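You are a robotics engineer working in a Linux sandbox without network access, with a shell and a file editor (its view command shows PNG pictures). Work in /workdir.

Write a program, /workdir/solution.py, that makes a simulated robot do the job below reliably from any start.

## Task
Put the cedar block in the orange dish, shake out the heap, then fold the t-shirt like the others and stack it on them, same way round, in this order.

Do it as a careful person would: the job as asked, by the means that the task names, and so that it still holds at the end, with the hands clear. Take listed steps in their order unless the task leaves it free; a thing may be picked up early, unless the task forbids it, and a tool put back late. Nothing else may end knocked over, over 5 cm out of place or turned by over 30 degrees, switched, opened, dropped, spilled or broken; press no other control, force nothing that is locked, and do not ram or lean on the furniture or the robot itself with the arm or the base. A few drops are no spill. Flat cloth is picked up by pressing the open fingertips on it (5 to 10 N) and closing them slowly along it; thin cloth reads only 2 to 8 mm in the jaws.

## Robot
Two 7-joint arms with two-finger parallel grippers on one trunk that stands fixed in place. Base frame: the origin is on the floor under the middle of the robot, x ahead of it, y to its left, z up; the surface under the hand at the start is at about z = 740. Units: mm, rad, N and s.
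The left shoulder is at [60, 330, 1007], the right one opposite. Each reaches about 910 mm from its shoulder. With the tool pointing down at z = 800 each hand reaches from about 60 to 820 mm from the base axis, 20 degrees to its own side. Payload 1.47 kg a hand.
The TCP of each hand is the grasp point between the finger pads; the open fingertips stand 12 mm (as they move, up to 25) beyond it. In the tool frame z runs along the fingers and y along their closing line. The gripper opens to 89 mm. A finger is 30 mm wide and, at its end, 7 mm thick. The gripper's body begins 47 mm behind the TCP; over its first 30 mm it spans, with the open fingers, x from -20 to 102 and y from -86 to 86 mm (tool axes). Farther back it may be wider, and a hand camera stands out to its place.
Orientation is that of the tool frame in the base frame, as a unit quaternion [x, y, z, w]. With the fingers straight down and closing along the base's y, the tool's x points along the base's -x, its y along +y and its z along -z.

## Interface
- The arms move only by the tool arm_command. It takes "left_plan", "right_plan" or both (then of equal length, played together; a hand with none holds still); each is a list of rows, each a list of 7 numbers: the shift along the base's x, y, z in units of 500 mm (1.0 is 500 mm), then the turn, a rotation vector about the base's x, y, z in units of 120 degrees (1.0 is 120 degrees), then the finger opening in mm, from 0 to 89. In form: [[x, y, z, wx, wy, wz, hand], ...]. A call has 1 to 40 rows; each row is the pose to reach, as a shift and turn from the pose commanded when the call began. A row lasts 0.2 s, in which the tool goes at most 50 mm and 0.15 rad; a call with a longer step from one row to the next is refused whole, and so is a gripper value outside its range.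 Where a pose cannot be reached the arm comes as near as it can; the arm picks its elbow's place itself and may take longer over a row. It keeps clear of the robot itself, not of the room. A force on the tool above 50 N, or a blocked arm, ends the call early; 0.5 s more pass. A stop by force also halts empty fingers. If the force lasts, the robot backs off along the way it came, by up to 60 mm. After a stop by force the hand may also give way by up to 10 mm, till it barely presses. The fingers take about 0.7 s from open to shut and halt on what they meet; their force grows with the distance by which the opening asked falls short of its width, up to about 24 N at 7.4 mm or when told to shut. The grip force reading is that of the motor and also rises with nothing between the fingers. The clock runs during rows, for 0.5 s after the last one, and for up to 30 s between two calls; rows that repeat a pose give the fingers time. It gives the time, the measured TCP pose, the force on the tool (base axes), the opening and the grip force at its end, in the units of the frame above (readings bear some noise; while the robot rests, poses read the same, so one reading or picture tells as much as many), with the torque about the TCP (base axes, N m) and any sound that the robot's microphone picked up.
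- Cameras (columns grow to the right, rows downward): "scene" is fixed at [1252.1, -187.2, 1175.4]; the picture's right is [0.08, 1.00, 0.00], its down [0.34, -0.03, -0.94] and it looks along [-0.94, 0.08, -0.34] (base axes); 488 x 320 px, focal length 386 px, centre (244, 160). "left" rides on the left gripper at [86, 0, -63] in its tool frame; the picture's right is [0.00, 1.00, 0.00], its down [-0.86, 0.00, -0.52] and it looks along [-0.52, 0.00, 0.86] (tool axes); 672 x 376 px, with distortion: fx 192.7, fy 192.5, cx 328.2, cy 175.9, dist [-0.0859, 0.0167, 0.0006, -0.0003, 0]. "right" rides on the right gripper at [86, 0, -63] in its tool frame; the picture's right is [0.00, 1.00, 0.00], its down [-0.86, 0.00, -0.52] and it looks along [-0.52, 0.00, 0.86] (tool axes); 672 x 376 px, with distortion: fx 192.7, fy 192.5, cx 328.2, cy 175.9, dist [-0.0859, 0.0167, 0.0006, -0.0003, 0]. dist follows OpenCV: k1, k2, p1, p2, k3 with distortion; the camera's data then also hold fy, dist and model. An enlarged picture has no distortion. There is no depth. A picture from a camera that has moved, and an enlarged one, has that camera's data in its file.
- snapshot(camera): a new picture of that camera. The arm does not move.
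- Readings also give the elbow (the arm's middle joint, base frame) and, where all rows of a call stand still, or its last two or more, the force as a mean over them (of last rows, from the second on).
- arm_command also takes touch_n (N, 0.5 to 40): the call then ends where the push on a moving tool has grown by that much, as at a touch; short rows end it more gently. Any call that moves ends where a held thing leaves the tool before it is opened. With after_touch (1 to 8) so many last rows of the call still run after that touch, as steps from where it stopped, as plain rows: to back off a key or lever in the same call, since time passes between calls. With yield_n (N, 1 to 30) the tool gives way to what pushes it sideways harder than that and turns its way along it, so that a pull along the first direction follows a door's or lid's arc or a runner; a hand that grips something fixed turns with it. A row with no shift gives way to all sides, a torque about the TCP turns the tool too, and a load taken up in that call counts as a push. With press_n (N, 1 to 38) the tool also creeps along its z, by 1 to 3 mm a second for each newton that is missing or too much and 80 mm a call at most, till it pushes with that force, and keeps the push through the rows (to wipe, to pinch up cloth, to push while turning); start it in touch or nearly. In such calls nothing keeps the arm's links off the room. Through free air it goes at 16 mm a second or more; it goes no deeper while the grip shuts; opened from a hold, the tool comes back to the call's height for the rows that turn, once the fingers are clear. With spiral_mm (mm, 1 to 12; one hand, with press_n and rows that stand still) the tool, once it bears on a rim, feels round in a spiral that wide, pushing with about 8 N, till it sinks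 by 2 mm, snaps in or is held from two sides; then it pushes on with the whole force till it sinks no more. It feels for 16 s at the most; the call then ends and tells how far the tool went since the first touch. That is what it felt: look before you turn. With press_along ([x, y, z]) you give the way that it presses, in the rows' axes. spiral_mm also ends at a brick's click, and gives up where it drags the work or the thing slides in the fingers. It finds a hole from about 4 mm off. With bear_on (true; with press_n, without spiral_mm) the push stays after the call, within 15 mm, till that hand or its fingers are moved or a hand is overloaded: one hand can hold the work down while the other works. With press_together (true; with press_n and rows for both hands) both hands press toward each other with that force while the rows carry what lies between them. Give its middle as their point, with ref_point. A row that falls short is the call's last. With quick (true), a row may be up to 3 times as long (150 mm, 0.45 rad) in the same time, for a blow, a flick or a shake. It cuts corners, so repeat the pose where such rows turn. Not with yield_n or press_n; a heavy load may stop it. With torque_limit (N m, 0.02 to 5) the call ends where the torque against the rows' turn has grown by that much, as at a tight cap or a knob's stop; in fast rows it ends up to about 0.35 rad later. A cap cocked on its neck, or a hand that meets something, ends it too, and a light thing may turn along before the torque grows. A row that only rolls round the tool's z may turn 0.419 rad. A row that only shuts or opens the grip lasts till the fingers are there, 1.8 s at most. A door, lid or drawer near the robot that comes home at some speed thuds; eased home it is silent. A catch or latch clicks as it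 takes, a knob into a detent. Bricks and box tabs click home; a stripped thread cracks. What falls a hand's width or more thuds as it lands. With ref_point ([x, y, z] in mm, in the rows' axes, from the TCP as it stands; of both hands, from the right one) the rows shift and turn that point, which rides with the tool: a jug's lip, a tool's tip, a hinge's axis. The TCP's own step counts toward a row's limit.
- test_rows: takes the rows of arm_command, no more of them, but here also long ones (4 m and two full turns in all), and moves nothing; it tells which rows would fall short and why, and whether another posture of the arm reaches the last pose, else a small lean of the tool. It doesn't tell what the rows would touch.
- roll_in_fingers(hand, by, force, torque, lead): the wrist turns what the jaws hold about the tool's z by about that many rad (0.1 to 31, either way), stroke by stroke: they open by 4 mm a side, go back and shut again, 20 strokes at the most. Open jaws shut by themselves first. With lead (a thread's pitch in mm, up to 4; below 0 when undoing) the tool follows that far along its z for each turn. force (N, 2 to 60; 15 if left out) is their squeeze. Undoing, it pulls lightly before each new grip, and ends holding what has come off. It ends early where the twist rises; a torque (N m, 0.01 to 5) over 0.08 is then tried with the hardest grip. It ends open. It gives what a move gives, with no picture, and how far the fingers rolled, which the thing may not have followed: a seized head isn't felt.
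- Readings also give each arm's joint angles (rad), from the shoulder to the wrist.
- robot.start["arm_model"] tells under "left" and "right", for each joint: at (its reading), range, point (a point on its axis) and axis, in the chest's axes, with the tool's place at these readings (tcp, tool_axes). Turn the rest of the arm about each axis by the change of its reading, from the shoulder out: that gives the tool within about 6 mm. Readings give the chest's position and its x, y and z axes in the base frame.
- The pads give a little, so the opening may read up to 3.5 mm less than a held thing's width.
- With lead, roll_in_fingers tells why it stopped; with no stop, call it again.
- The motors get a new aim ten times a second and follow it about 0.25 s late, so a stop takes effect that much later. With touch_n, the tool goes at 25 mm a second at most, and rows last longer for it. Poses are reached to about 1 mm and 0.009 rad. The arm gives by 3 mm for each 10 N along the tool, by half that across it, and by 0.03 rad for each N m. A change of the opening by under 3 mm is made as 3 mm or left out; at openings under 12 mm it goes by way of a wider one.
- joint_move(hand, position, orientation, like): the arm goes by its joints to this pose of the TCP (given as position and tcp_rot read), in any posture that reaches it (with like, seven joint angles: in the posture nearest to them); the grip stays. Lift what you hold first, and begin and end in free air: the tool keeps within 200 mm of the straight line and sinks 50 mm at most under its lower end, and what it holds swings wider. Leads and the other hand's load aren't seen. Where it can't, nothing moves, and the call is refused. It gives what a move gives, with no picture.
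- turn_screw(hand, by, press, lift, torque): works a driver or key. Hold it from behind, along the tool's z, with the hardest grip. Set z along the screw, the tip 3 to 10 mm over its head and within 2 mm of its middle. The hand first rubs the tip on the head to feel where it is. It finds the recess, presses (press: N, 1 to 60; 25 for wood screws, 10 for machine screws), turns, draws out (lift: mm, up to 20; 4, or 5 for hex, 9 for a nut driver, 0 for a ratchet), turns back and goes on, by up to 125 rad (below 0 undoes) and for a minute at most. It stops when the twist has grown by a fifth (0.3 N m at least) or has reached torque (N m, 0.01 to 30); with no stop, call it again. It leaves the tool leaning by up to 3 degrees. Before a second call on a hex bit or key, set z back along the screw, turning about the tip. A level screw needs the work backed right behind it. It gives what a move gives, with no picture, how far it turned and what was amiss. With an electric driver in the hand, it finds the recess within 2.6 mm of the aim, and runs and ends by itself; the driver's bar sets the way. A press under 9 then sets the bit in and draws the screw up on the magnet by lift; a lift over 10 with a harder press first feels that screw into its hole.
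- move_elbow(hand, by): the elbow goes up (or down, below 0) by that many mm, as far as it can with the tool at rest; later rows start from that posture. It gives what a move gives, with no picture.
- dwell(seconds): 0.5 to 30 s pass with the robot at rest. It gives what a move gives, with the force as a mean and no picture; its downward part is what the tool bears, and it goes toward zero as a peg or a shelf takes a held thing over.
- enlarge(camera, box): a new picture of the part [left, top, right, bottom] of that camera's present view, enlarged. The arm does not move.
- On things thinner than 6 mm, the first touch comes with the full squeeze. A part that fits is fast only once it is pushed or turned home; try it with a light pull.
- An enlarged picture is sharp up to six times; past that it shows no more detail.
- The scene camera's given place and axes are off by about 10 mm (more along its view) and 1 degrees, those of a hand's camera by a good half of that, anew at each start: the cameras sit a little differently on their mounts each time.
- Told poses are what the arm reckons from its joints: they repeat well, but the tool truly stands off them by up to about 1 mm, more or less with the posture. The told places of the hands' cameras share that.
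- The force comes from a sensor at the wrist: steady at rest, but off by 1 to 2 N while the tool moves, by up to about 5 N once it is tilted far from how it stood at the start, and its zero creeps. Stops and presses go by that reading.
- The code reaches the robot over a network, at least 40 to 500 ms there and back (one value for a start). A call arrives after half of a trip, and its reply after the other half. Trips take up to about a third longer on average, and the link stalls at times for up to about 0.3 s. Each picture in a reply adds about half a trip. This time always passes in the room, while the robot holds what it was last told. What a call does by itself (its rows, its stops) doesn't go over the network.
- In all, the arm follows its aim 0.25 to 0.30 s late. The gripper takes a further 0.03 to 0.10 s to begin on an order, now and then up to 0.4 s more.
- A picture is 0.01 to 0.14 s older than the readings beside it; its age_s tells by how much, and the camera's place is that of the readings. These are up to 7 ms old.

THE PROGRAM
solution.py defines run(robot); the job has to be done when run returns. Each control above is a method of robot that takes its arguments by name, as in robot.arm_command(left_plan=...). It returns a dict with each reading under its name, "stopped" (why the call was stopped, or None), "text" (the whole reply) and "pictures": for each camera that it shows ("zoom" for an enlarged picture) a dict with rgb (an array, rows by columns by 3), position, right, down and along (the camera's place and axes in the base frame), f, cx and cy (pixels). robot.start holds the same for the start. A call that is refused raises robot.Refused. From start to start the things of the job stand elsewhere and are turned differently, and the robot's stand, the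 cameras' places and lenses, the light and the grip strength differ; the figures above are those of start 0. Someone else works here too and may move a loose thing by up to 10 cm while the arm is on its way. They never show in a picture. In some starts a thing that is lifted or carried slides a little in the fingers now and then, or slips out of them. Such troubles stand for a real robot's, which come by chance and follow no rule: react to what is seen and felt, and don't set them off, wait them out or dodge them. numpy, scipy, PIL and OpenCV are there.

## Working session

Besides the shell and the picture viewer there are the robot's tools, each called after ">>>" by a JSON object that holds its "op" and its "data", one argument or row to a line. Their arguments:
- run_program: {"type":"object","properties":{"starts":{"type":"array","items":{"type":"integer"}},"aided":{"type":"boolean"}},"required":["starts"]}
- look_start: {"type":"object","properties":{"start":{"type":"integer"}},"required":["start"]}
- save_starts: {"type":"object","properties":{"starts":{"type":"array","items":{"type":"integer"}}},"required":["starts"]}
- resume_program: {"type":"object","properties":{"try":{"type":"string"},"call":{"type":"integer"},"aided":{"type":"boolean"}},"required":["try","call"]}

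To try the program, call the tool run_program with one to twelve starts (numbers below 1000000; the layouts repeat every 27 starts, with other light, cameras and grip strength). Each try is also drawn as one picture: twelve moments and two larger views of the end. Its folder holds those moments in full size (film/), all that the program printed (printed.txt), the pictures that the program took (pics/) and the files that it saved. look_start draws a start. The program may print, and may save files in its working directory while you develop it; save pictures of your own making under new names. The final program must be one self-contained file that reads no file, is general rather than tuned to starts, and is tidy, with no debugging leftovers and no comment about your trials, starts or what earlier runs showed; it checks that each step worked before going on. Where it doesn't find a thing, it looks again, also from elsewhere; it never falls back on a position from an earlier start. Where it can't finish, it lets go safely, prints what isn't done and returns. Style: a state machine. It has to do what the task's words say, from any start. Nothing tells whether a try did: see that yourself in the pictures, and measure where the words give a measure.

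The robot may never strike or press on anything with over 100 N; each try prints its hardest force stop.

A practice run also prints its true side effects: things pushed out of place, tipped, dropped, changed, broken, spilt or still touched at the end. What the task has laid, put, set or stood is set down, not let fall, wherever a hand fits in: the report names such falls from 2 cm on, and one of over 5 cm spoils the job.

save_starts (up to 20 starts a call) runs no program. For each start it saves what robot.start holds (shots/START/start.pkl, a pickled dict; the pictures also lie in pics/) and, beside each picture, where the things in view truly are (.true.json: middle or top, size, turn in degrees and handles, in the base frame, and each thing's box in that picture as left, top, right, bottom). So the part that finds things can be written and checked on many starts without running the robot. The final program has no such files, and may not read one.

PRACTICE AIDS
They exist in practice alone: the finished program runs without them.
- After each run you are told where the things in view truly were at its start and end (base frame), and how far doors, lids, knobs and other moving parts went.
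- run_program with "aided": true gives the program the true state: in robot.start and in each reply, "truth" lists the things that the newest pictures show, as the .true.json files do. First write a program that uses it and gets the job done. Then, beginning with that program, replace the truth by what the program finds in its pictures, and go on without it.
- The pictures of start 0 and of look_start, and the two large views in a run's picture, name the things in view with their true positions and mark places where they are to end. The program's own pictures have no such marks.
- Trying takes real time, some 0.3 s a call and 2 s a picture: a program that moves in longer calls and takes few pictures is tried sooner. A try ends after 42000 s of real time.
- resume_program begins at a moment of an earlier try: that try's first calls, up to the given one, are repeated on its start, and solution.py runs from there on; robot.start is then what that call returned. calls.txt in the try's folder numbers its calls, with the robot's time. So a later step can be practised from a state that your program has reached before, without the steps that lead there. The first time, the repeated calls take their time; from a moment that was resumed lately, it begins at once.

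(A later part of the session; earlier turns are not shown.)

```bash
cd /workdir; for s in 135 136 137 138 139 140 141 142 143 144 145 146; do echo "--- $s"; grep -h -E "^==|TEST" runs/025_start$s/log.txt 2>/dev/null | sed -E 's/^== //; s/ R[0-9]+ calls=.*//; s/ t=/@/; s/\.[0-9]$//' | tr '\n' ' '; echo; done; ls runs/025_start139 | head -80; cat dev/seq.py dev/lib.py
```

```text
--- 135
survey@0 find_block@31 move_block@35 find_block@48 take_heap@54 shake_out@68 judge_shirt@84 lay_flat@89 judge_shirt@114 spread_sleeves@119 spread_sleeves@132 spread_sleeves@144 spread_sleeves@156 fold_sides@156 fold_sides@177 fold_sides@191 fold_sides@208 fold_sides@228 fold_in_half@228 line_up@250 loosen@258 lay_trailing@276 judge_shirt@291 rehang@293 lay_trailing@304 judge_shirt@317 take_heap@322 shake_out@340 judge_shirt@355 swap_sides@360 lay_trailing@374 judge_shirt@388 take_heap@394 shake_out@404 judge_shirt@418 take_heap@424 shake_out@438 judge_shirt@453 swap_sides@462 lay_trailing@472 judge_shirt@487 swap_sides@489 lay_trailing@501 judge_shirt@514 rehang@516 lay_trailing@526 judge_shirt@539 take_heap@544 shake_out@562 judge_shirt@577 take_heap@583 shake_out@598 lay_trailing@604 return_tray@628 
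--- 136
survey@0 find_block@42 move_block@49 find_block@68 take_heap@77 shake_out@100 judge_shirt@118 lay_flat@124 judge_shirt@156 spread_sleeves@163 spread_sleeves@177 fold_sides@177 fold_sides@198 fold_sides@228 fold_sides@246 fold_sides@269 fold_in_half@269 line_up@293 line_up@320 stack@330 check_stack@355   TEST LOOSEN; verdict was None loosen@361 lay_trailing@379 judge_shirt@387 loosen@392 loosen@411 loosen@442 loosen@460 loosen@478 loosen@495 loosen@519 loosen@537 loosen@559 loosen@579 loosen@598 loosen@616 return_tray@619 
--- 137
survey@0 find_block@29 move_block@33 find_block@48 take_heap@54 take_heap@70 shake_out@84 judge_shirt@100 lay_flat@105 judge_shirt@136 spread_sleeves@141 spread_sleeves@155 fold_sides@155 fold_sides@172 fold_sides@200 fold_sides@214 fold_sides@235 fold_in_half@235 line_up@252 line_up@276 stack@284 check_stack@305   TEST LOOSEN; verdict was None loosen@315 lay_trailing@329 judge_shirt@345 rehang@353 lay_trailing@361 judge_shirt@375 take_heap@381 shake_out@392 judge_shirt@406 take_heap@411 shake_out@422 judge_shirt@437 swap_sides@442 lay_trailing@454 judge_shirt@467 take_heap@469 shake_out@479 judge_shirt@493 rehang@499 lay_trailing@507 judge_shirt@521 take_heap@523 shake_out@534 judge_shirt@547 take_heap@558 shake_out@570 judge_shirt@584 lay_flat@589 judge_shirt@615 lay_flat@620 return_tray@648 
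--- 138
survey@0 find_block@33 move_block@37 find_block@51 take_heap@57 shake_out@71 judge_shirt@87 lay_flat@93 judge_shirt@116 spread_sleeves@121 spread_sleeves@134 spread_sleeves@147 spread_sleeves@158 fold_sides@158 fold_sides@181 fold_sides@201 fold_sides@218 fold_sides@241 fold_in_half@241 line_up@261 line_up@285 stack@294 check_stack@318 return_tray@326 
--- 139
survey@0 find_block@37 move_block@42 find_block@58 take_heap@65 take_heap@85 shake_out@98   TEST DROP right lay_trailing@106 judge_shirt@124 take_heap@127 shake_out@144 judge_shirt@161 take_heap@166 shake_out@178 judge_shirt@193 swap_sides@199 lay_trailing@214 judge_shirt@229 take_heap@231 shake_out@243 judge_shirt@259 rehang@263 lay_trailing@272 judge_shirt@287 take_heap@289 shake_out@300 judge_shirt@317 take_heap@322 shake_out@335 judge_shirt@350 take_heap@355 shake_out@371 judge_shirt@387 rehang@392 lay_trailing@406 judge_shirt@423 take_heap@425 shake_out@441 judge_shirt@457 take_heap@462 shake_out@474 judge_shirt@490 swap_sides@495 lay_trailing@506 return_tray@522 
--- 140
survey@0 find_block@34 move_block@39 find_block@55 take_heap@62 shake_out@82 judge_shirt@99 lay_flat@104   TEST DROP left lay_trailing@121 judge_shirt@137 take_heap@142 take_heap@165 take_heap@182 loosen@201 lay_trailing@219 judge_shirt@234 rehang@240 lay_trailing@252 judge_shirt@267 take_heap@270 shake_out@285 judge_shirt@299 lay_flat@305 judge_shirt@334 spread_sleeves@339 spread_sleeves@353 spread_sleeves@365 fold_sides@365 fold_sides@381 fold_sides@401 fold_sides@418 fold_sides@434 fold_in_half@434 line_up@455 line_up@480 stack@489 check_stack@513 return_tray@521 
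--- 141
survey@0 find_block@33 move_block@37 find_block@52 take_heap@59 shake_out@74 judge_shirt@89 lay_flat@94 judge_shirt@125 spread_sleeves@130 spread_sleeves@143 spread_sleeves@156 fold_sides@156 fold_sides@178 fold_sides@198 fold_sides@215 fold_sides@230 fold_in_half@230   TEST DROP right lay_trailing@248 judge_shirt@265 take_heap@267 shake_out@278 judge_shirt@293 take_heap@298 shake_out@311 judge_shirt@325 swap_sides@330 lay_trailing@338 judge_shirt@353 rehang@355 lay_trailing@366 judge_shirt@380 take_heap@384 shake_out@401 judge_shirt@415 take_heap@421 shake_out@440 judge_shirt@453 swap_sides@458 lay_trailing@467 judge_shirt@481 take_heap@483 shake_out@493 judge_shirt@508 rehang@513 lay_trailing@521 judge_shirt@536 take_heap@538 shake_out@552 return_tray@570 
--- 142
survey@0 find_block@29 move_block@33 find_block@47 take_heap@53 shake_out@68 judge_shirt@84 lay_flat@89 judge_shirt@114 spread_sleeves@119 spread_sleeves@131 fold_sides@131 fold_sides@148 fold_sides@165 fold_sides@183 fold_sides@199 fold_in_half@199 line_up@221 line_up@245 stack@254   TEST DROP left lay_trailing@268 judge_shirt@286 take_heap@290 shake_out@311 lay_trailing@314 judge_shirt@333 take_heap@339 shake_out@354 judge_shirt@368 take_heap@373 shake_out@385 judge_shirt@398 rehang@403 lay_trailing@411 judge_shirt@424 take_heap@430 shake_out@442 judge_shirt@455 take_heap@460 shake_out@469 judge_shirt@483 lay_flat@488 judge_shirt@517 take_heap@522 shake_out@533 judge_shirt@547 rehang@555 lay_trailing@567 judge_shirt@582 take_heap@585 shake_out@600 return_tray@617 
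--- 143
survey@0 find_block@40 move_block@46 find_block@63 take_heap@71 shake_out@87 judge_shirt@103 lay_flat@109 judge_shirt@137 spread_sleeves@143 spread_sleeves@158 fold_sides@158 fold_sides@173 fold_sides@195 fold_sides@220 fold_sides@239 fold_in_half@239 line_up@262 loosen@271 loosen@291 lay_trailing@312 judge_shirt@328 rehang@330 lay_trailing@344 judge_shirt@358 take_heap@363 shake_out@376 judge_shirt@392 take_heap@397 shake_out@409 judge_shirt@425 lay_flat@434 judge_shirt@469 spread_sleeves@474 spread_sleeves@490 fold_sides@490 fold_sides@505 fold_sides@527 fold_sides@546 fold_sides@565 fold_in_half@565 line_up@583 line_up@612 line_up@644 stack@649   TEST DROP right check_stack@677 return_tray@687 return_tray@705 
--- 144
survey@0 find_block@36 move_block@42 find_block@58 take_heap@65 take_heap@85 shake_out@99 judge_shirt@114 lay_flat@119 judge_shirt@144 spread_sleeves@149 spread_sleeves@162 fold_sides@162 fold_sides@182   TEST DROP right fold_sides@204 fold_sides@221 fold_sides@243 fold_sides@259 fold_in_half@259 line_up@282 line_up@307 line_up@329 stack@336 check_stack@362 return_tray@369 return_tray@383 
--- 145
survey@0 find_block@38 move_block@43 find_block@61 take_heap@69 shake_out@87 judge_shirt@104 lay_flat@109 judge_shirt@135 spread_sleeves@141 spread_sleeves@157 spread_sleeves@171 fold_sides@171 fold_sides@188 fold_sides@210 fold_sides@234 fold_sides@256 fold_in_half@256 line_up@275 line_up@298 line_up@324 stack@334 check_stack@358 return_tray@366 return_tray@387 
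--- 146
survey@0 find_block@41 move_block@47 find_block@63 take_heap@71 take_heap@91 shake_out@111 judge_shirt@129 lay_flat@134 judge_shirt@167 spread_sleeves@173 spread_sleeves@191 spread_sleeves@207 fold_sides@207 fold_sides@223 fold_sides@240 fold_sides@260 fold_sides@282 fold_in_half@282 line_up@302 line_up@336 stack@348 check_stack@374 return_tray@384 
calls.txt
film
film.png
log.txt
pics
printed.txt
s01_survey.state
s13_find_block.state
s16_move_block.state
s17_find_block.state
s21_take_heap.state
s23_take_heap.state
s25_shake_out.state
s26_lay_trailing.state
s27_judge_shirt.state
s29_take_heap.state
s31_shake_out.state
s32_judge_shirt.state
s34_take_heap.state
s36_shake_out.state
s37_judge_shirt.state
s39_swap_sides.state
s40_lay_trailing.state
s41_judge_shirt.state
s43_take_heap.state
s45_shake_out.state
s46_judge_shirt.state
s48_rehang.state
s49_lay_trailing.state
s50_judge_shirt.state
s52_take_heap.state
s54_shake_out.state
s55_judge_shirt.state
s57_take_heap.state
s59_shake_out.state
s60_judge_shirt.state
s62_take_heap.state
s64_shake_out.state
s65_judge_shirt.state
s67_rehang.state
s68_lay_trailing.state
s69_judge_shirt.state
s71_take_heap.state
s73_shake_out.state
s74_judge_shirt.state
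s76_take_heap.state
s78_shake_out.state
s79_judge_shirt.state
s81_swap_sides.state
s82_lay_trailing.state
s83_return_tray.state
solution.py
v12_survey.pkl
v14_find_block.pkl
v15_find_block.pkl
v18_find_block.pkl
v19_find_block.pkl
v20_find_block.pkl
v22_take_heap.pkl
v24_take_heap.pkl
v28_judge_shirt.pkl
v30_take_heap.pkl
v33_judge_shirt.pkl
v35_take_heap.pkl
v38_judge_shirt.pkl
v42_judge_shirt.pkl
v44_take_heap.pkl
v47_judge_shirt.pkl
v51_judge_shirt.pkl
v53_take_heap.pkl
v56_judge_shirt.pkl
v58_take_heap.pkl
v61_judge_shirt.pkl
v63_take_heap.pkl
v66_judge_shirt.pkl
v70_judge_shirt.pkl
v72_take_heap.pkl
v75_judge_shirt.pkl
v77_take_heap.pkl
v80_judge_shirt.pkl
# usage: seq.py run starts... : overhead shirt views in order
exec(open('/workdir/dev/lib.py').read())
def shirt_views(d,skip=('survey','find_block')):
    for f in sorted(glob.glob(d+'/v*.pkl'),key=lambda f:int(os.path.basename(f)[1:].split('_')[0])):
        if any(k in f for k in skip): continue
        v,T=loadv(f)
        if v.focal<200: continue
        yield os.path.basename(f)[:-4],v,T
def centre(v):
    top=v.overhead(v.ground(v.centre[None]-(0,60))[0],500,745,5.0); P=top.patches(top.shirt,12000,10,10)
    return Box.around(P[0]).middle if P and v.shows_whole(P[0],745) else None
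if __name__=='__main__':
    run=sys.argv[1]; pat=os.environ.get('PAT','').split(','); N=int(os.environ.get('N',6)); sc=float(os.environ.get('SC',2)); R=float(os.environ.get('R',270)); ims=[]; COLS=int(os.environ.get('COLS',N))
    for s in sys.argv[2:]:
        row=[]
        for n,v,T in shirt_views(f'runs/{run}_start{s}'):
            if not any(p in n for p in pat): continue
            c=centre(v)
            if c is None: continue
            row.append(show(v.overhead(c,R,float(os.environ.get('Z',745)),sc),txt=f'{s} {n}'))
        row=row[int(os.environ.get('SKIP',0)):][:N]
        ims+=row+[np.zeros((10,10,3),'u1')]*(-len(row)%COLS)
    tiles(ims,COLS)
import sys,glob,pickle,time,os
os.system('cd /workdir; cat src/a_head.py src/b_arms.py src/c_vision.py src/d_things.py src/e_hands.py src/f_job.py > tmp/clean.py')
exec(compile(open('/workdir/tmp/clean.py').read(),'/workdir/tmp/clean.py','exec'))
np.set_printoptions(precision=1,suppress=True,linewidth=200)
def load(d,n,h=None):
    p,T=pickle.load(open(f'{d}/{n}.pkl','rb')); return View(h or n[:-1],p),T
def loadv(f):
    p,T,h,off=pickle.load(open(f,'rb')); v=View(h,p); v.remount(off); return v,T
def loads(f):
    name,keep,off,table=pickle.load(open(f,'rb'))
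    return {k:(Box(**v[1]) if isinstance(v,tuple) and v and isinstance(v[0],str) else v) for k,v in keep.items()}
def thing(T,k): return ([t for t in T or [] if k in t['name']]+[None])[0]
exec(open('/workdir/dev/t_v.py').read().split('\n',1)[1])
```

```bash
cd /workdir && PAT=judge_shirt N=12 COLS=6 SC=2.4 R=330 python3 dev/seq.py 025 139 141 && cp tmp/m.png tmp/m1.png && PAT=judge_shirt N=12 COLS=6 SC=2.4 R=330 python3 dev/seq.py 025 135 137 && cp tmp/m.png tmp/m2.png && PAT=judge_shirt N=12 COLS=6 SC=2.4 R=330 python3 dev/seq.py 025 142 140 143 && cp tmp/m.png tmp/m3.png; cat dev/t_v.py
```

```text
exec(open('/workdir/dev/t_cal.py').read().split("if __name__")[0])
def cal(d):
    L=[load(d,f'{h}{k}') for h in HANDS for k in range(5)]
    off,tab=calibrate([v for v,_ in L]); T={}
    for _,TT in L:
        for t in TT: T[t['name']]=t
    return off,tab,T,[v for v,_ in L]
def show(m,pts=(),lines=(),txt=None,k=1):
    im=np.ascontiguousarray(m.rgb[:,:,::-1]); im=cv2.resize(im,None,fx=k,fy=k,interpolation=cv2.INTER_CUBIC)
    px=lambda p:np.round((np.asarray(p)[...,:2]-m.origin)/m.scale*k).astype('i4')
    for l in lines: cv2.polylines(im,[px(l[0])],len(l)<3,l[1],1)
    for p in pts: cv2.circle(im,tuple(px(p[0]).tolist()),3,p[1],1)
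    im=np.ascontiguousarray(im.transpose(1,0,2)[::-1,::-1])
    if txt: cv2.putText(im,txt,(3,14),0,0.5,(0,0,0),3); cv2.putText(im,txt,(3,14),0,0.5,(0,255,255),1)
    return im
def corners(b): return b.world(np.array([1,1,-1,-1])*b.length/2,np.array([1,-1,-1,1])*b.width/2)
def tiles(ims,cols,out='/workdir/tmp/m.png'):
    H=max(i.shape[0] for i in ims); W=max(i.shape[1] for i in ims)
    ims=[cv2.copyMakeBorder(i,0,H-i.shape[0],0,W-i.shape[1],0) for i in ims]
    while len(ims)%cols: ims.append(ims[0]*0)
    cv2.imwrite(out,np.vstack([np.hstack(ims[i:i+cols]) for i in range(0,len(ims),cols)]))
```

View /workdir/tmp/m1.png

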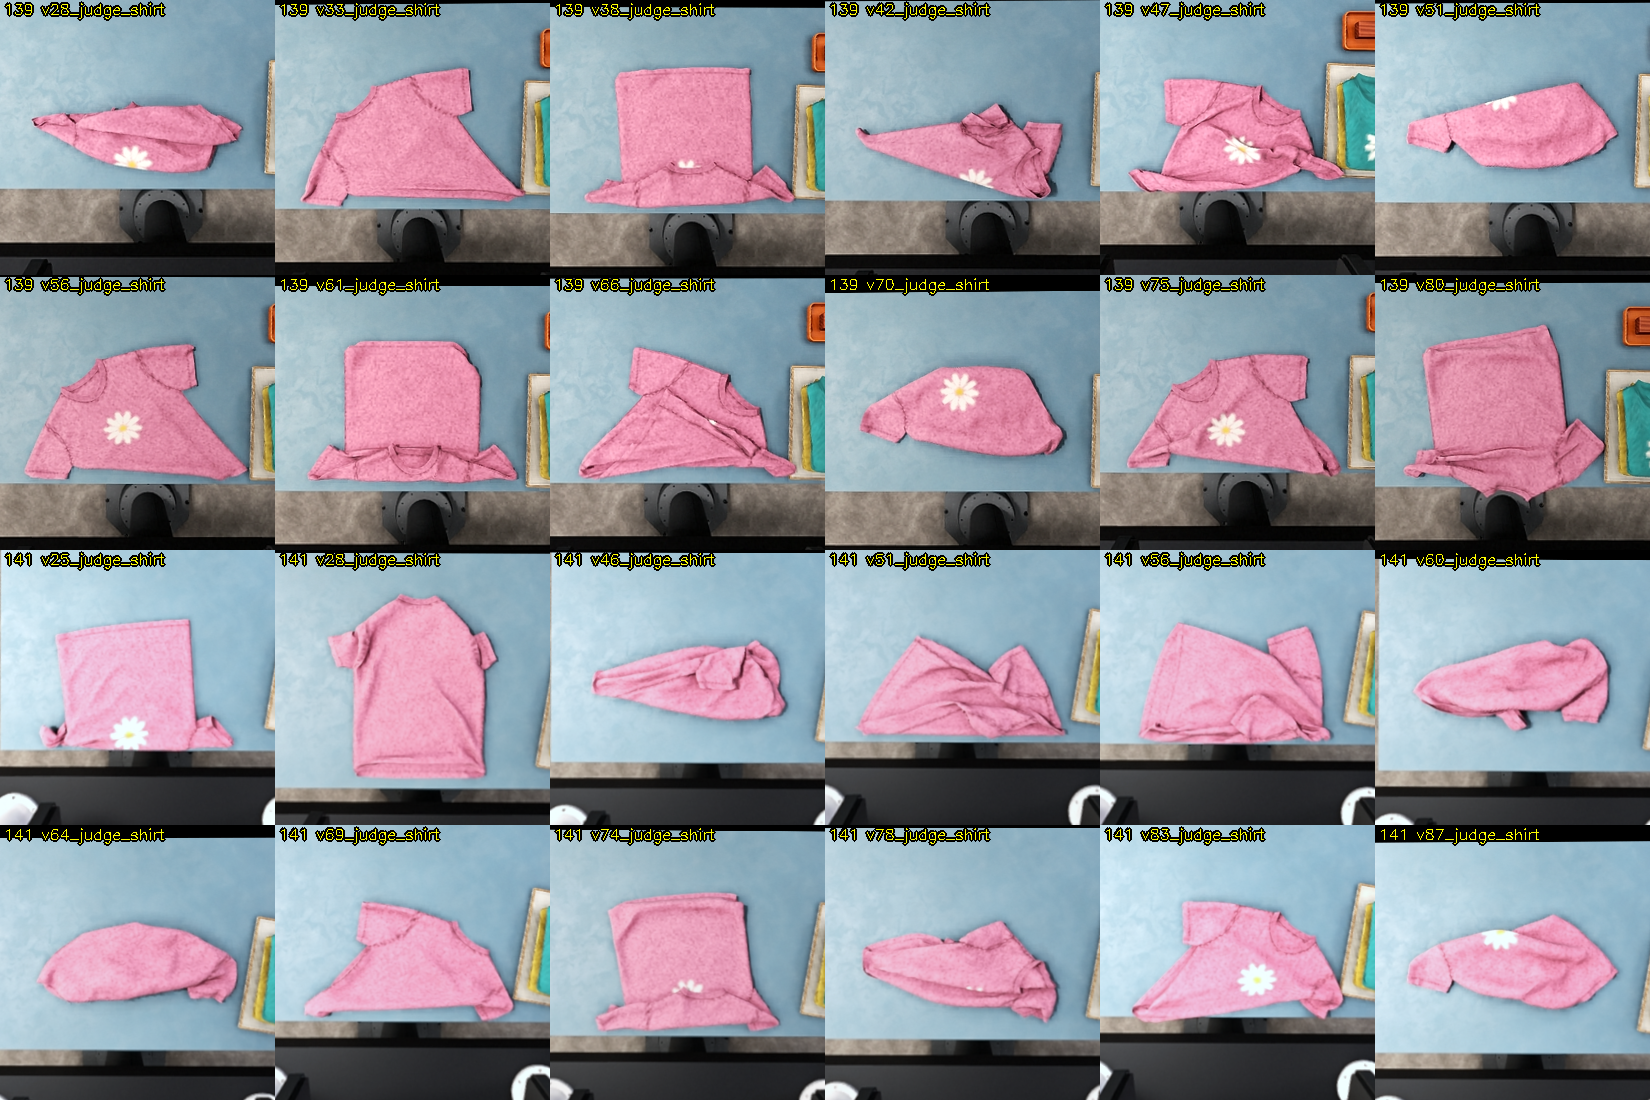

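View /workdir/tmp/m2.png

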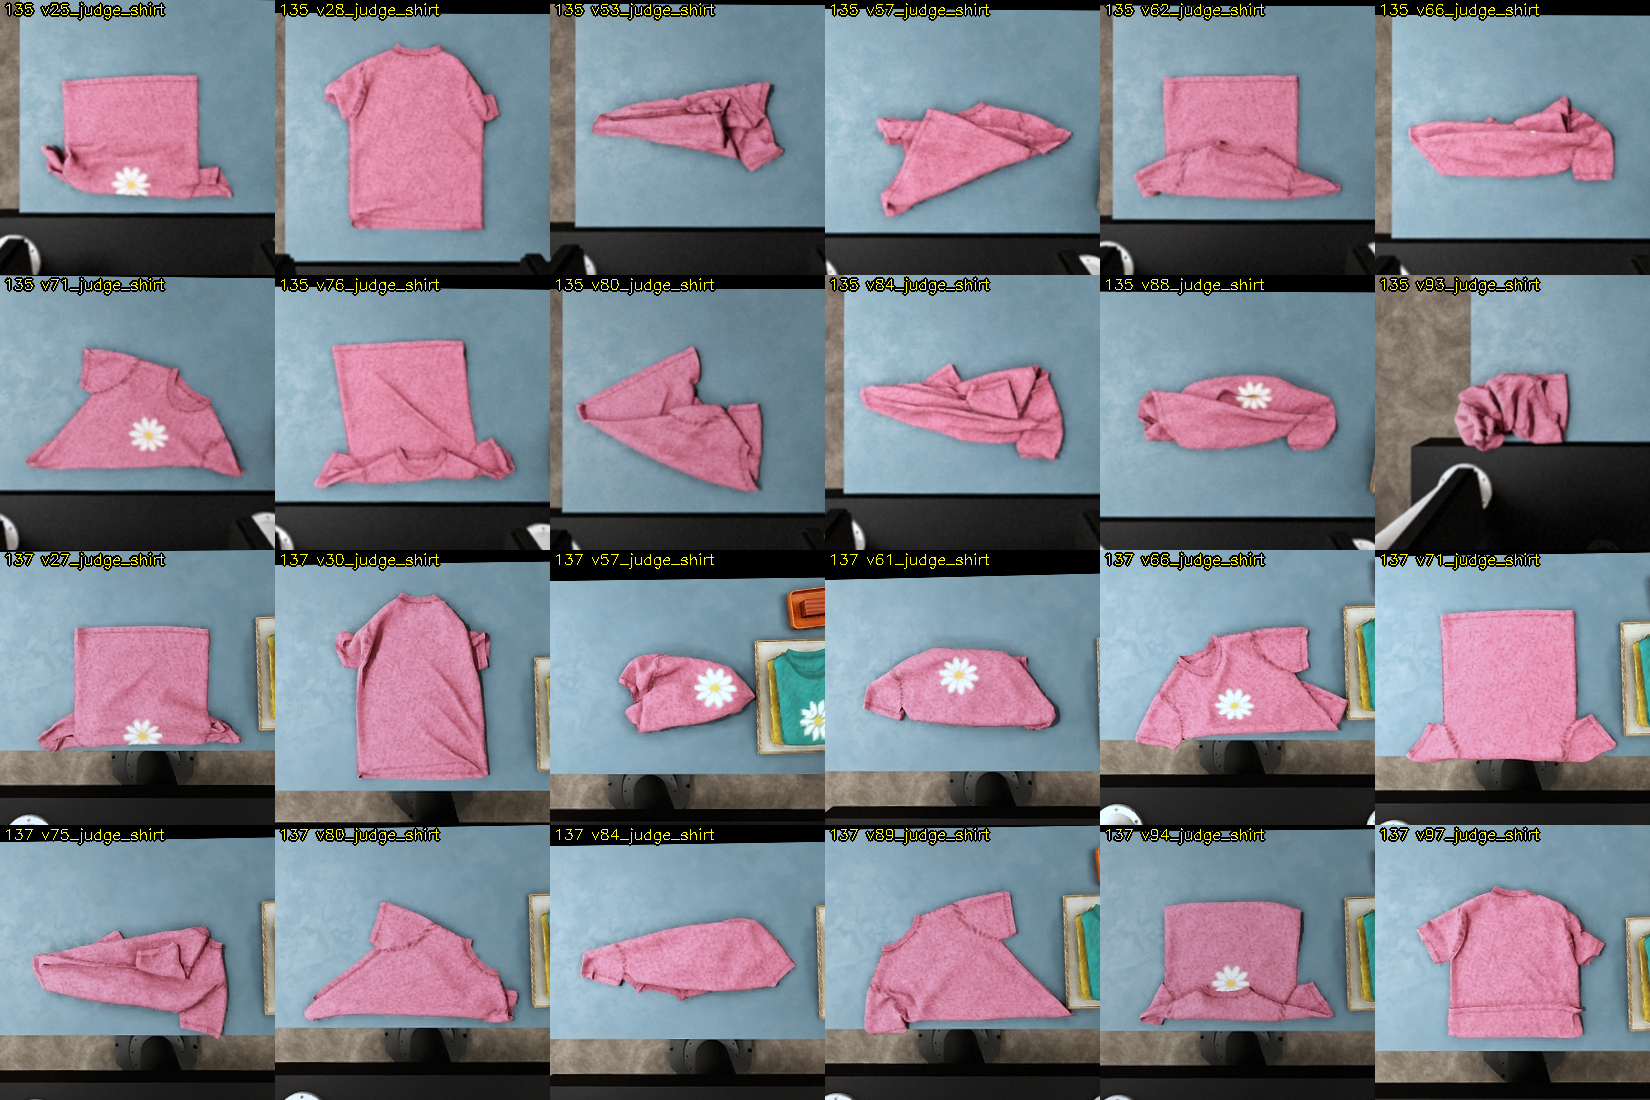

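View /workdir/tmp/m3.png

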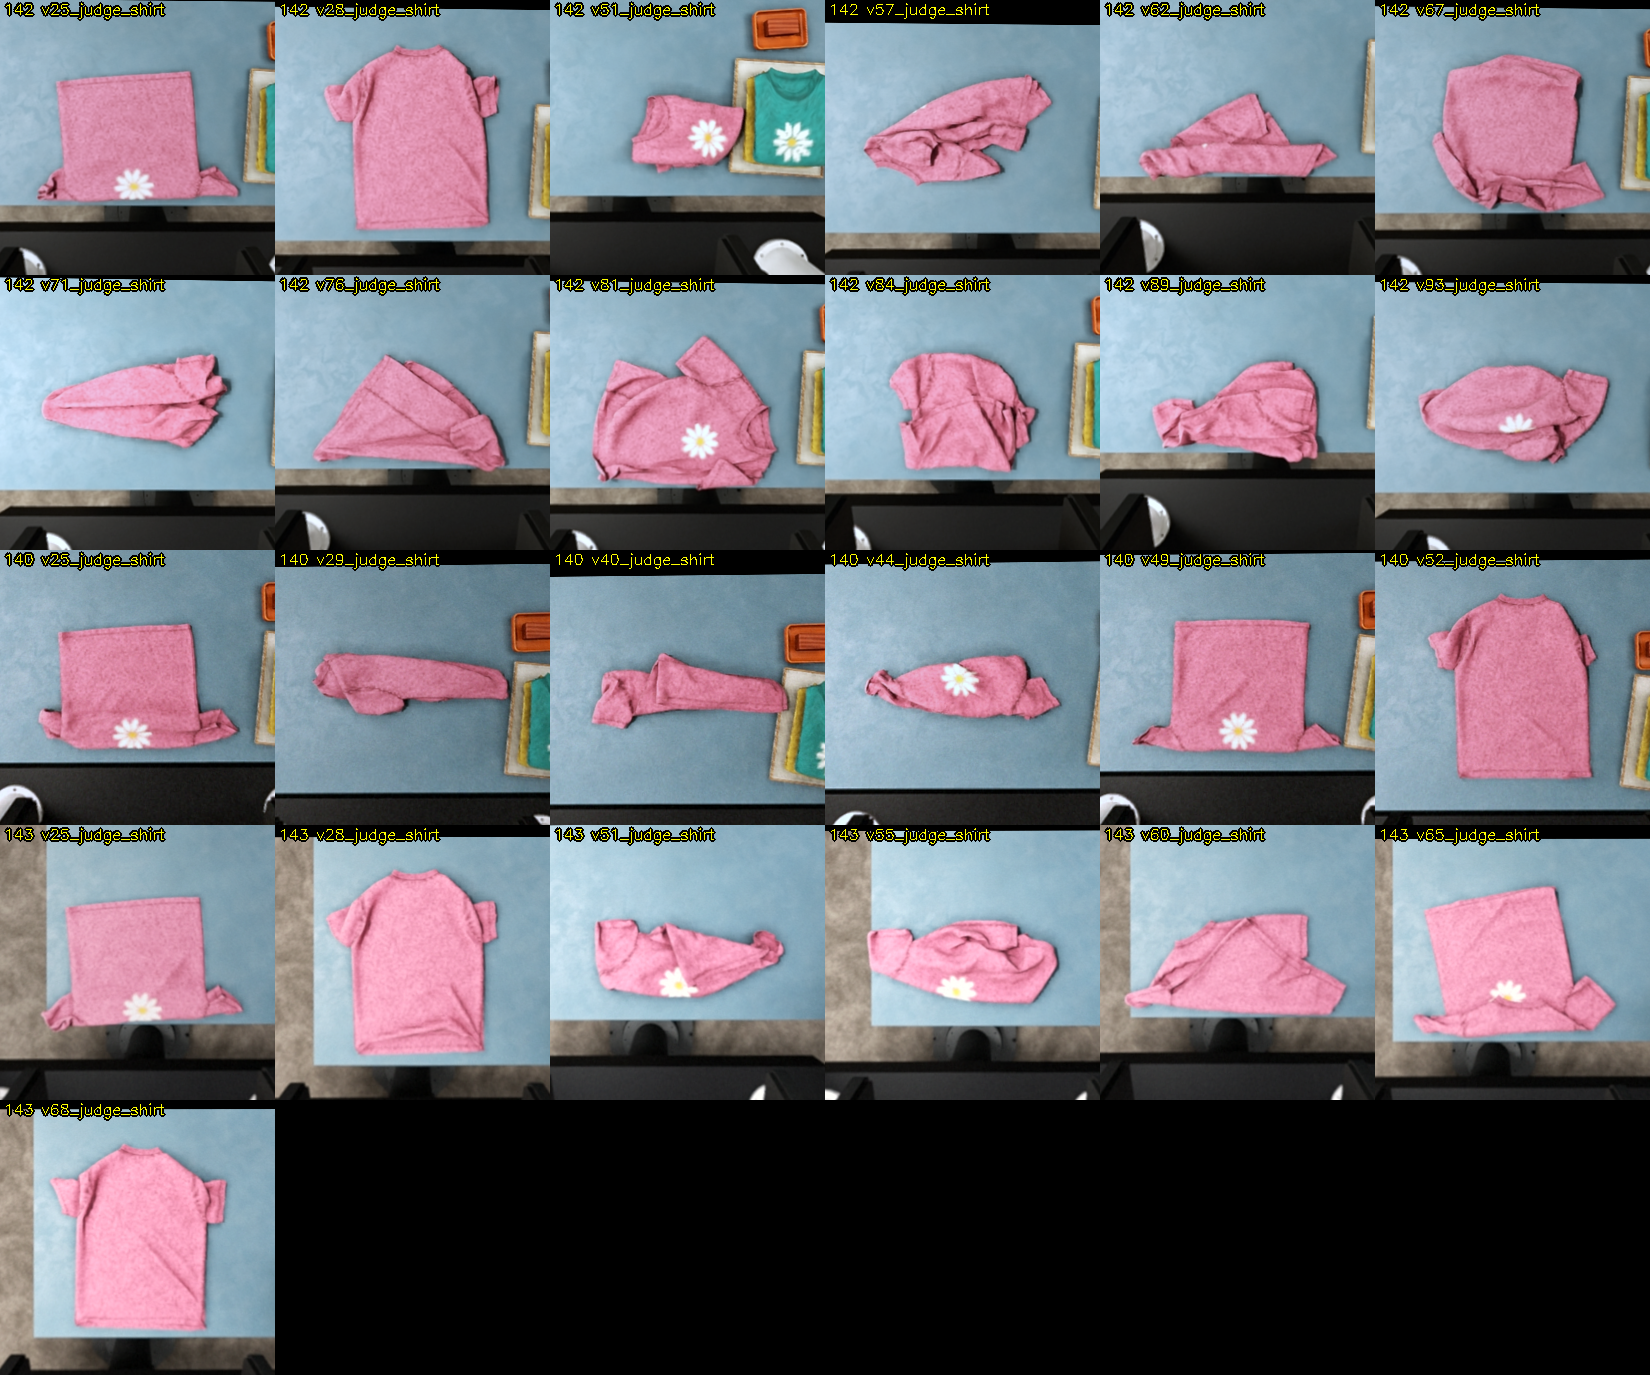

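```bash
cd /workdir && cat dev/sf.py dev/pk.py | head -60; python3 dev/sf.py 025 135 138 141 144 136 139 142 145 137 140 143 146 && cp tmp/m.png tmp/m1.png; PAT=line_up python3 dev/pk.py 025 135 138 141 144 136 139 142 145 137 140 143 146 && cp tmp/m.png tmp/m2.png; for s in 135 138 144 136 142 145 137 140 143 146; do echo $s $(grep -h packet runs/025_start$s/log.txt | sed -E 's/.*\] //' | tr '\n' ';'); done
```

```text
# last view of fold_sides in the shirt's frame, with widths
exec(open('/workdir/dev/seq.py').read().split("if __name__")[0])
run=sys.argv[1]; ims=[]
for s in sys.argv[2:]:
    d=f'runs/{run}_start{s}'; V=[x for x in shirt_views(d) if 'fold_sides' in x[0]]
    F=sorted(glob.glob(d+'/s*fold_in_half.state'))
    if not F: continue
    fr=loads(F[0])['frame']; n,v,T=[x for x in V if int(x[0][1:].split('_')[0])<int(os.path.basename(F[0])[1:].split('_')[0])][-1]
    c=Cloth.find(v,fr.world(210),745)
    print(s,len(V),'len',round(fr.local(c.outline)[:,0].max()),*[f"{u}:{l:.0f}/{r:.0f}" for u in (20,70,130,200,270,330,380) for l,r in [c.sides(fr,u,12)]])
    top=v.overhead(fr.world(215),240,745,1.2); im=top.rgb.copy()
    cv2.polylines(im,[np.round((Box(fr.world(216),fr.axis,433,182).corners()-top.origin)/top.scale).astype('i4')],True,(0,255,0),1); top.rgb=im
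    ims.append(show(top,txt=f"{s} z{thing(T,'pink')['top_z'] if T else 0:.0f}")[:,75:325])
tiles(ims,6)
exec(open('/workdir/dev/seq.py').read().split("if __name__")[0])
run=sys.argv[1]; ims=[]; pat=os.environ.get('PAT','turn,stack').split(','); N=int(os.environ.get('N',2))
for s in sys.argv[2:]:
    k=0
    for n,v,T in shirt_views(f'runs/{run}_start{s}'):
        if not any(p in n for p in pat) or centre(v) is None or k>=N: continue
        c=Cloth.find(v,centre(v),752); b=Box.around(c.outline); k+=1
        ims.append(show(v.overhead(b.middle,150,752,0.8),txt=f"{s} {n[:8]} {b.length:.0f}x{b.width:.0f} z{thing(T,'pink')['top_z'] if T else 0:.0f}"))
tiles(ims,int(os.environ.get('COLS',5)))
135 4 len 430 20:58/-69 70:94/-80 130:84/-86 200:69/-87 270:55/-89 330:62/-93 380:59/-94
138 4 len 429 20:88/-88 70:94/-92 130:99/-103 200:98/-107 270:94/-106 330:91/-101 380:85/-99
141 4 len 426 20:82/-79 70:92/-82 130:100/-81 200:102/-86 270:99/-92 330:98/-97 380:84/-95
144 5 len 431 20:93/-91 70:97/-95 130:101/-104 200:100/-111 270:95/-113 330:91/-111 380:87/-106
136 4 len 431 20:91/-84 70:91/-86 130:91/-84 200:90/-84 270:90/-77 330:91/-84 380:95/-85
142 4 len 428 20:84/-81 70:87/-84 130:92/-86 200:93/-88 270:92/-88 330:90/-88 380:81/-87
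145 4 len 427 20:91/-75 70:93/-77 130:98/-80 200:101/-81 270:94/-83 330:95/-88 380:95/-89
137 4 len 434 20:88/-79 70:91/-82 130:91/-86 200:89/-88 270:89/-91 330:87/-90 380:84/-93
140 4 len 432 20:90/-74 70:94/-77 130:96/-81 200:96/-84 270:95/-87 330:94/-91 380:96/-95
143 8 len 427 20:54/-75 70:77/-83 130:74/-83 200:65/-88 270:57/-90 330:62/-94 380:61/-98
146 4 len 428 20:85/-80 70:92/-82 130:97/-85 200:97/-92 270:97/-98 330:95/-102 380:86/-101
135 -4.4 186 164 out 40;
138 2.7 220 197 out 11;-178.3 223 194 out 10;2.0 234 204 out 8;
144 1.6 219 206 out 5;-173.2 224 204 out 5;-173.3 223 204 out 5;10.1 233 207 out 14;
136 1.8 222 181 out 5;-176.2 222 181 out 7;14.3 228 188 out 11;
142 0.9 217 178 out 6;-171.2 216 180 out 5;
145 -2.7 223 180 out 4;170.0 224 181 out 4;169.9 223 181 out 4;-6.9 226 187 out 7;
137 0.2 221 180 out 2;-171.7 223 181 out 3;1.4 220 195 out 5;
140 -1.9 218 183 out 5;168.5 219 183 out 4;-10.2 217 193 out 8;
143 -13.2 184 169 out 22;-2.5 214 183 out 3;168.0 218 184 out 2;168.1 216 183 out 2;8.0 213 179 out 11;
146 0.5 220 193 out 6;-178.7 221 193 out 6;-8.0 220 209 out 5;Traceback (most recent call last):
  File "/workdir/dev/pk.py", line 7, in <module>
    c=Cloth.find(v,centre(v),752); b=Box.around(c.outline); k+=1
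                                                ^^^^^^^^^
AttributeError: 'NoneType' object has no attribute 'outline'
```

View /workdir/tmp/m1.png

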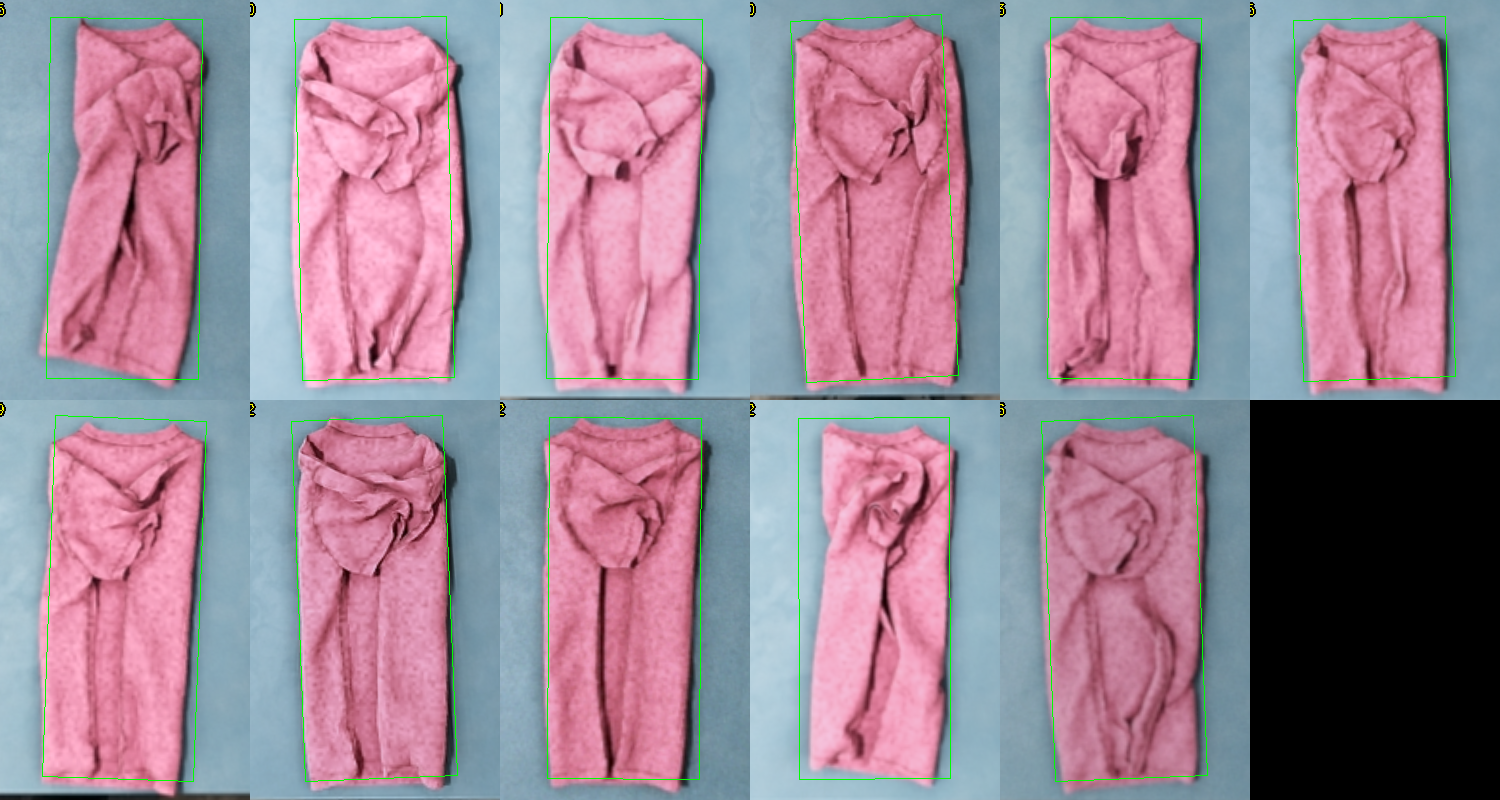

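View /workdir/tmp/m2.png

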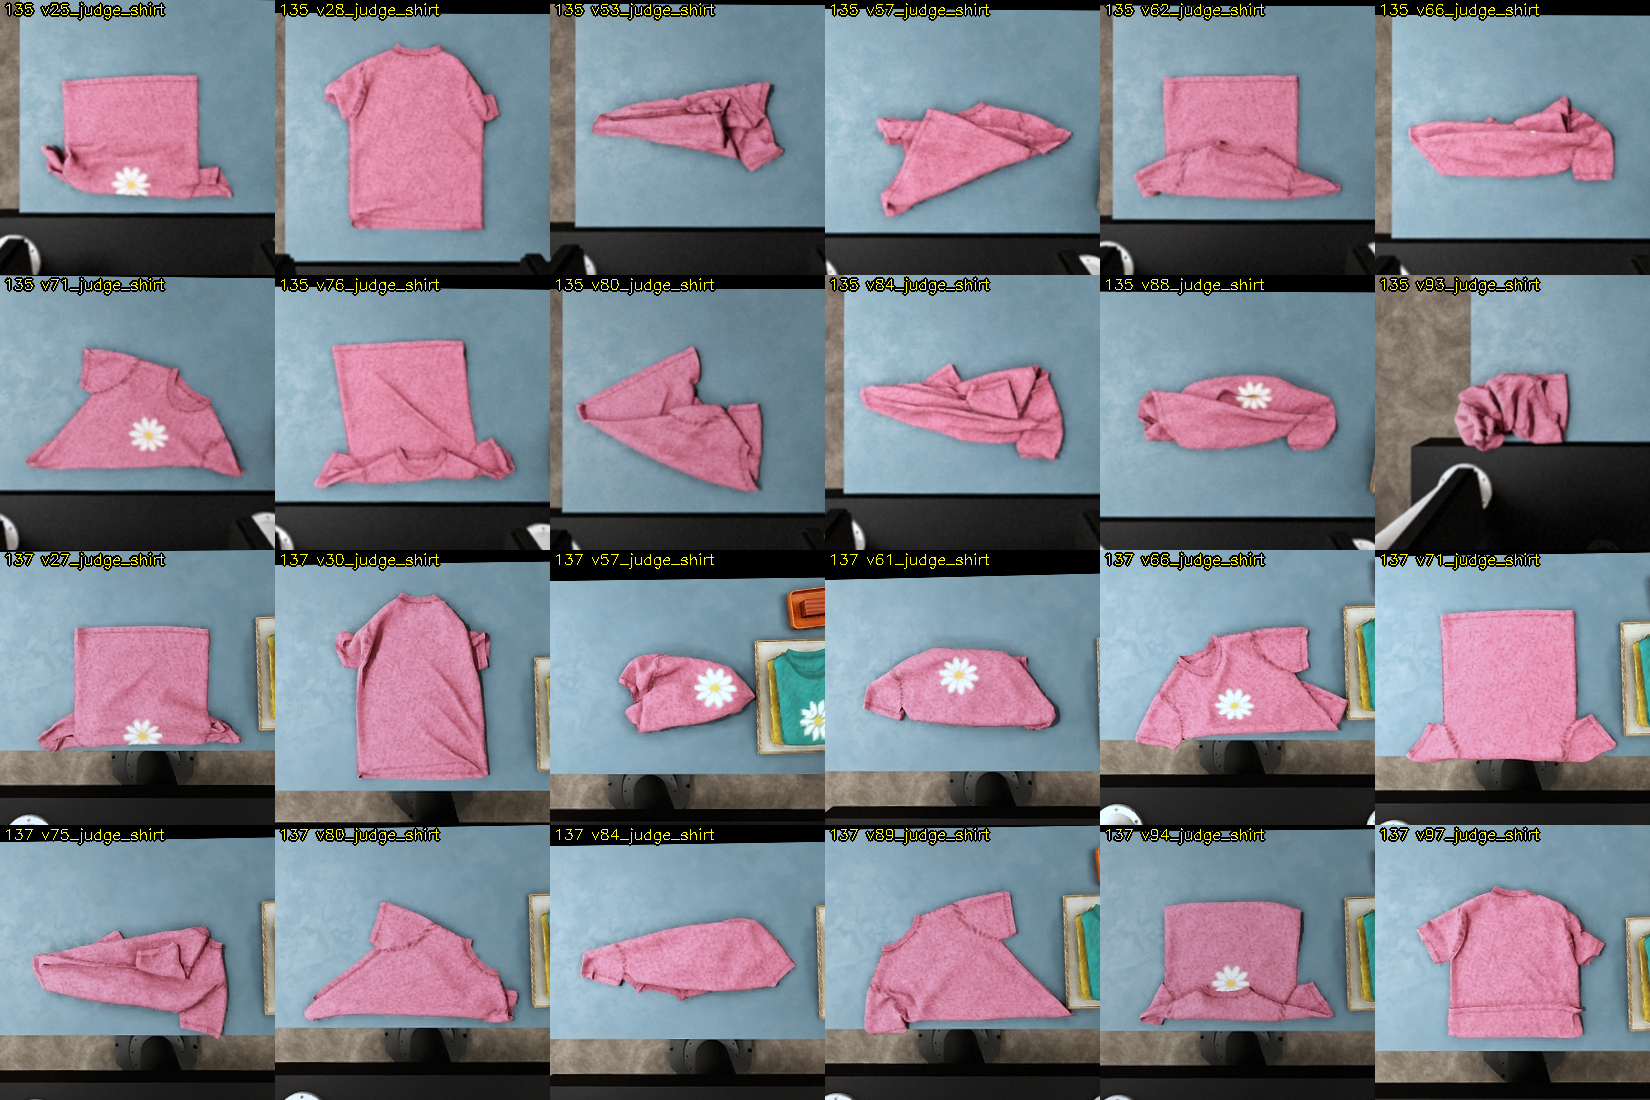

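```bash
cd /workdir && PAT=spread,fold_sides N=7 COLS=7 SC=2.1 R=270 python3 dev/seq.py 025 135 143 138 146 136; for s in 135 143; do awk '/== fold_sides/{n++} n>=3 && n<=4' runs/025_start$s/log.txt | cut -c1-190 | head -40; done
```

```text
== fold_sides t=191.9 R2291 calls=114
  t=194.5 R2299 r[319,-540,1129,-200,0,0,89] w88.9 F[0,0,0] J[0.8,-0.9,-0.8] 
  t=196.8 R2307 l[301,143,899,180,0,0,40] w39.5 F[0,0,0] J[1.0,-0.5,-0.3] 
  t=198.0 R2311 l[302,143,783,180,0,0,40] w39.5 F[0,0,0] J[1.0,-0.2,-0.3] 
  t=199.2 R2326 l[301,144,742,180,0,0,40] w39.5 F[0,0,1] J[1.0,-0.1,-0.3] 
  t=201.8 R2400 l[303,143,742,180,0,0,0] w2.3 F[0,0,8] J[1.0,-0.1,-0.3] 
  t=203.8 R2450 l[300,43,751,181,-1,25,0] w2.3 F[0,0,0] J[1.1,0.3,-0.1] 
  t=205.9 R2497 l[300,4,815,180,-1,25,22] w22.4 F[-1,0,0] J[1.1,0.3,-0.1] 
  t=208.5 R2505 l[399,38,1193,180,14,0,89] w88.9 F[0,0,0] J[1.1,-0.2,-0.2] 
  view v41_fold_sides left {'own_corners': [[253.0, -6.0, 757.0], [274.0, 53.0, 771.0], [534.0, 188.0, 742.0], [549.0, 14.0, 767.0]], 'neck': [669.0, 6.0, 742.0], 'lies_open': 0.61, 'top_z':
== fold_sides t=208.5 R2508 calls=123
  t=211.4 R2517 l[546,178,901,169,0,0,40] w39.9 F[0,0,0] J[0.8,0.2,-0.5] 
  t=212.6 R2521 l[547,179,783,169,0,0,40] w39.9 F[0,0,0] J[0.8,0.4,-0.5] 
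  t=213.8 R2542 l[548,177,743,169,0,0,40] w40.3 F[0,1,4] J[0.7,0.5,-0.4] 
  t=221.4 R2788 l[548,176,744,169,0,0,0] w6.8 F[0,-1,7] J[0.7,0.5,-0.4] 
  t=224.1 R2870 l[592,-31,759,152,12,22,0] w4.2 F[0,1,1] J[1.1,1.0,-0.5] 
  t=226.2 R2937 l[574,-67,822,152,11,22,22] w22.0 F[0,0,0] J[1.1,0.9,-0.5] 
  t=228.4 R2944 l[408,27,1193,180,14,0,89] w88.5 F[0,0,0] J[1.4,-0.1,-0.5] 
  view v43_fold_sides left {'own_corners': [[272.0, 11.0, 757.0], [306.0, 44.0, 766.0], [566.0, -54.0, 771.0], [553.0, -3.0, 762.0]], 'neck': [669.0, 1.0, 742.0], 'lies_open': 0.43, 'top_z':
== fold_sides t=195.8 R2378 calls=95
  t=198.9 R2387 r[320,-540,1130,-200,0,0,89] w88.8 F[0,0,0] J[0.4,-0.7,-0.7] 
  t=201.4 R2397 l[357,101,900,180,0,0,40] w39.6 F[0,0,-1] J[-0.5,-0.6,1.1] 
  t=203.0 R2402 l[359,102,782,180,0,0,40] w39.6 F[0,0,-1] J[-0.9,-0.3,1.6] 
  t=204.5 R2416 l[358,101,742,180,0,0,40] w39.6 F[0,0,0] J[-1.2,-0.3,2.0] 
  t=207.8 R2501 l[360,99,742,180,0,-1,0] w2.3 F[-1,-1,7] J[-1.2,-0.3,2.0] 
  t=210.1 R2573 l[356,7,752,180,0,25,0] w2.3 F[-1,-1,-1] J[-1.3,-0.8,2.1] 
  t=212.4 R2631 l[356,-32,816,180,0,25,22] w21.6 F[-2,0,-1] J[-1.3,-0.8,2.1] 
  t=214.1 R2637 l[357,-32,950,180,0,25,22] w21.6 F[-2,0,-1] J[-1.2,-0.6,1.9] 
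  t=217.6 R2650 l[357,-32,950,180,0,26,22] w21.6 F[-2,0,-1] J[0.9,0.3,0.1] r[320,-540,1130,-200,0,0,89] w88.8 F[0,0,0] J[0.4,-0.7,-0.7] 
  t=220.4 R2658 l[453,1,1192,180,14,0,89] w88.8 F[0,0,-1] J[0.8,0.1,0.0] 
  view v37_fold_sides left {'own_corners': [[308.0, -47.0, 745.0], [316.0, -3.0, 751.0], [576.0, 161.0, 742.0], [649.0, -4.0, 761.0]], 'neck': [721.0, -33.0, 742.0], 'lies_open': 0.6, 'top_z
== fold_sides t=220.4 R2660 calls=106
  t=223.3 R2667 l[607,134,901,158,0,0,40] w40.0 F[0,0,-1] J[0.5,0.4,-0.2] 
  t=225.6 R2673 l[607,134,783,158,0,0,40] w40.0 F[0,0,-1] J[0.5,0.6,-0.1] 
  t=227.8 R2709 l[606,134,742,158,0,0,40] w40.0 F[0,0,1] J[0.4,0.6,-0.1] 
  t=231.3 R2803 l[607,133,742,157,0,0,0] w2.9 F[-1,-1,7] J[0.4,0.6,-0.1] 
  t=234.2 R2887 l[662,-71,760,152,20,17,0] w2.9 F[-2,0,0] J[0.9,1.1,-0.3] 
  t=236.7 R2972 l[643,-106,822,152,23,14,22] w22.0 F[-1,0,-1] J[0.9,1.0,-0.3] 
  t=239.8 R2981 l[460,-15,1195,180,14,0,89] w88.8 F[0,0,-1] J[1.0,0.1,-0.3] 
  view v39_fold_sides left {'own_corners': [[325.0, -28.0, 746.0], [343.0, -7.0, 749.0], [632.0, -56.0, 782.0], [656.0, -24.0, 752.0]], 'neck': [723.0, -35.0, 742.0], 'lies_open': 0.42, 'top
```

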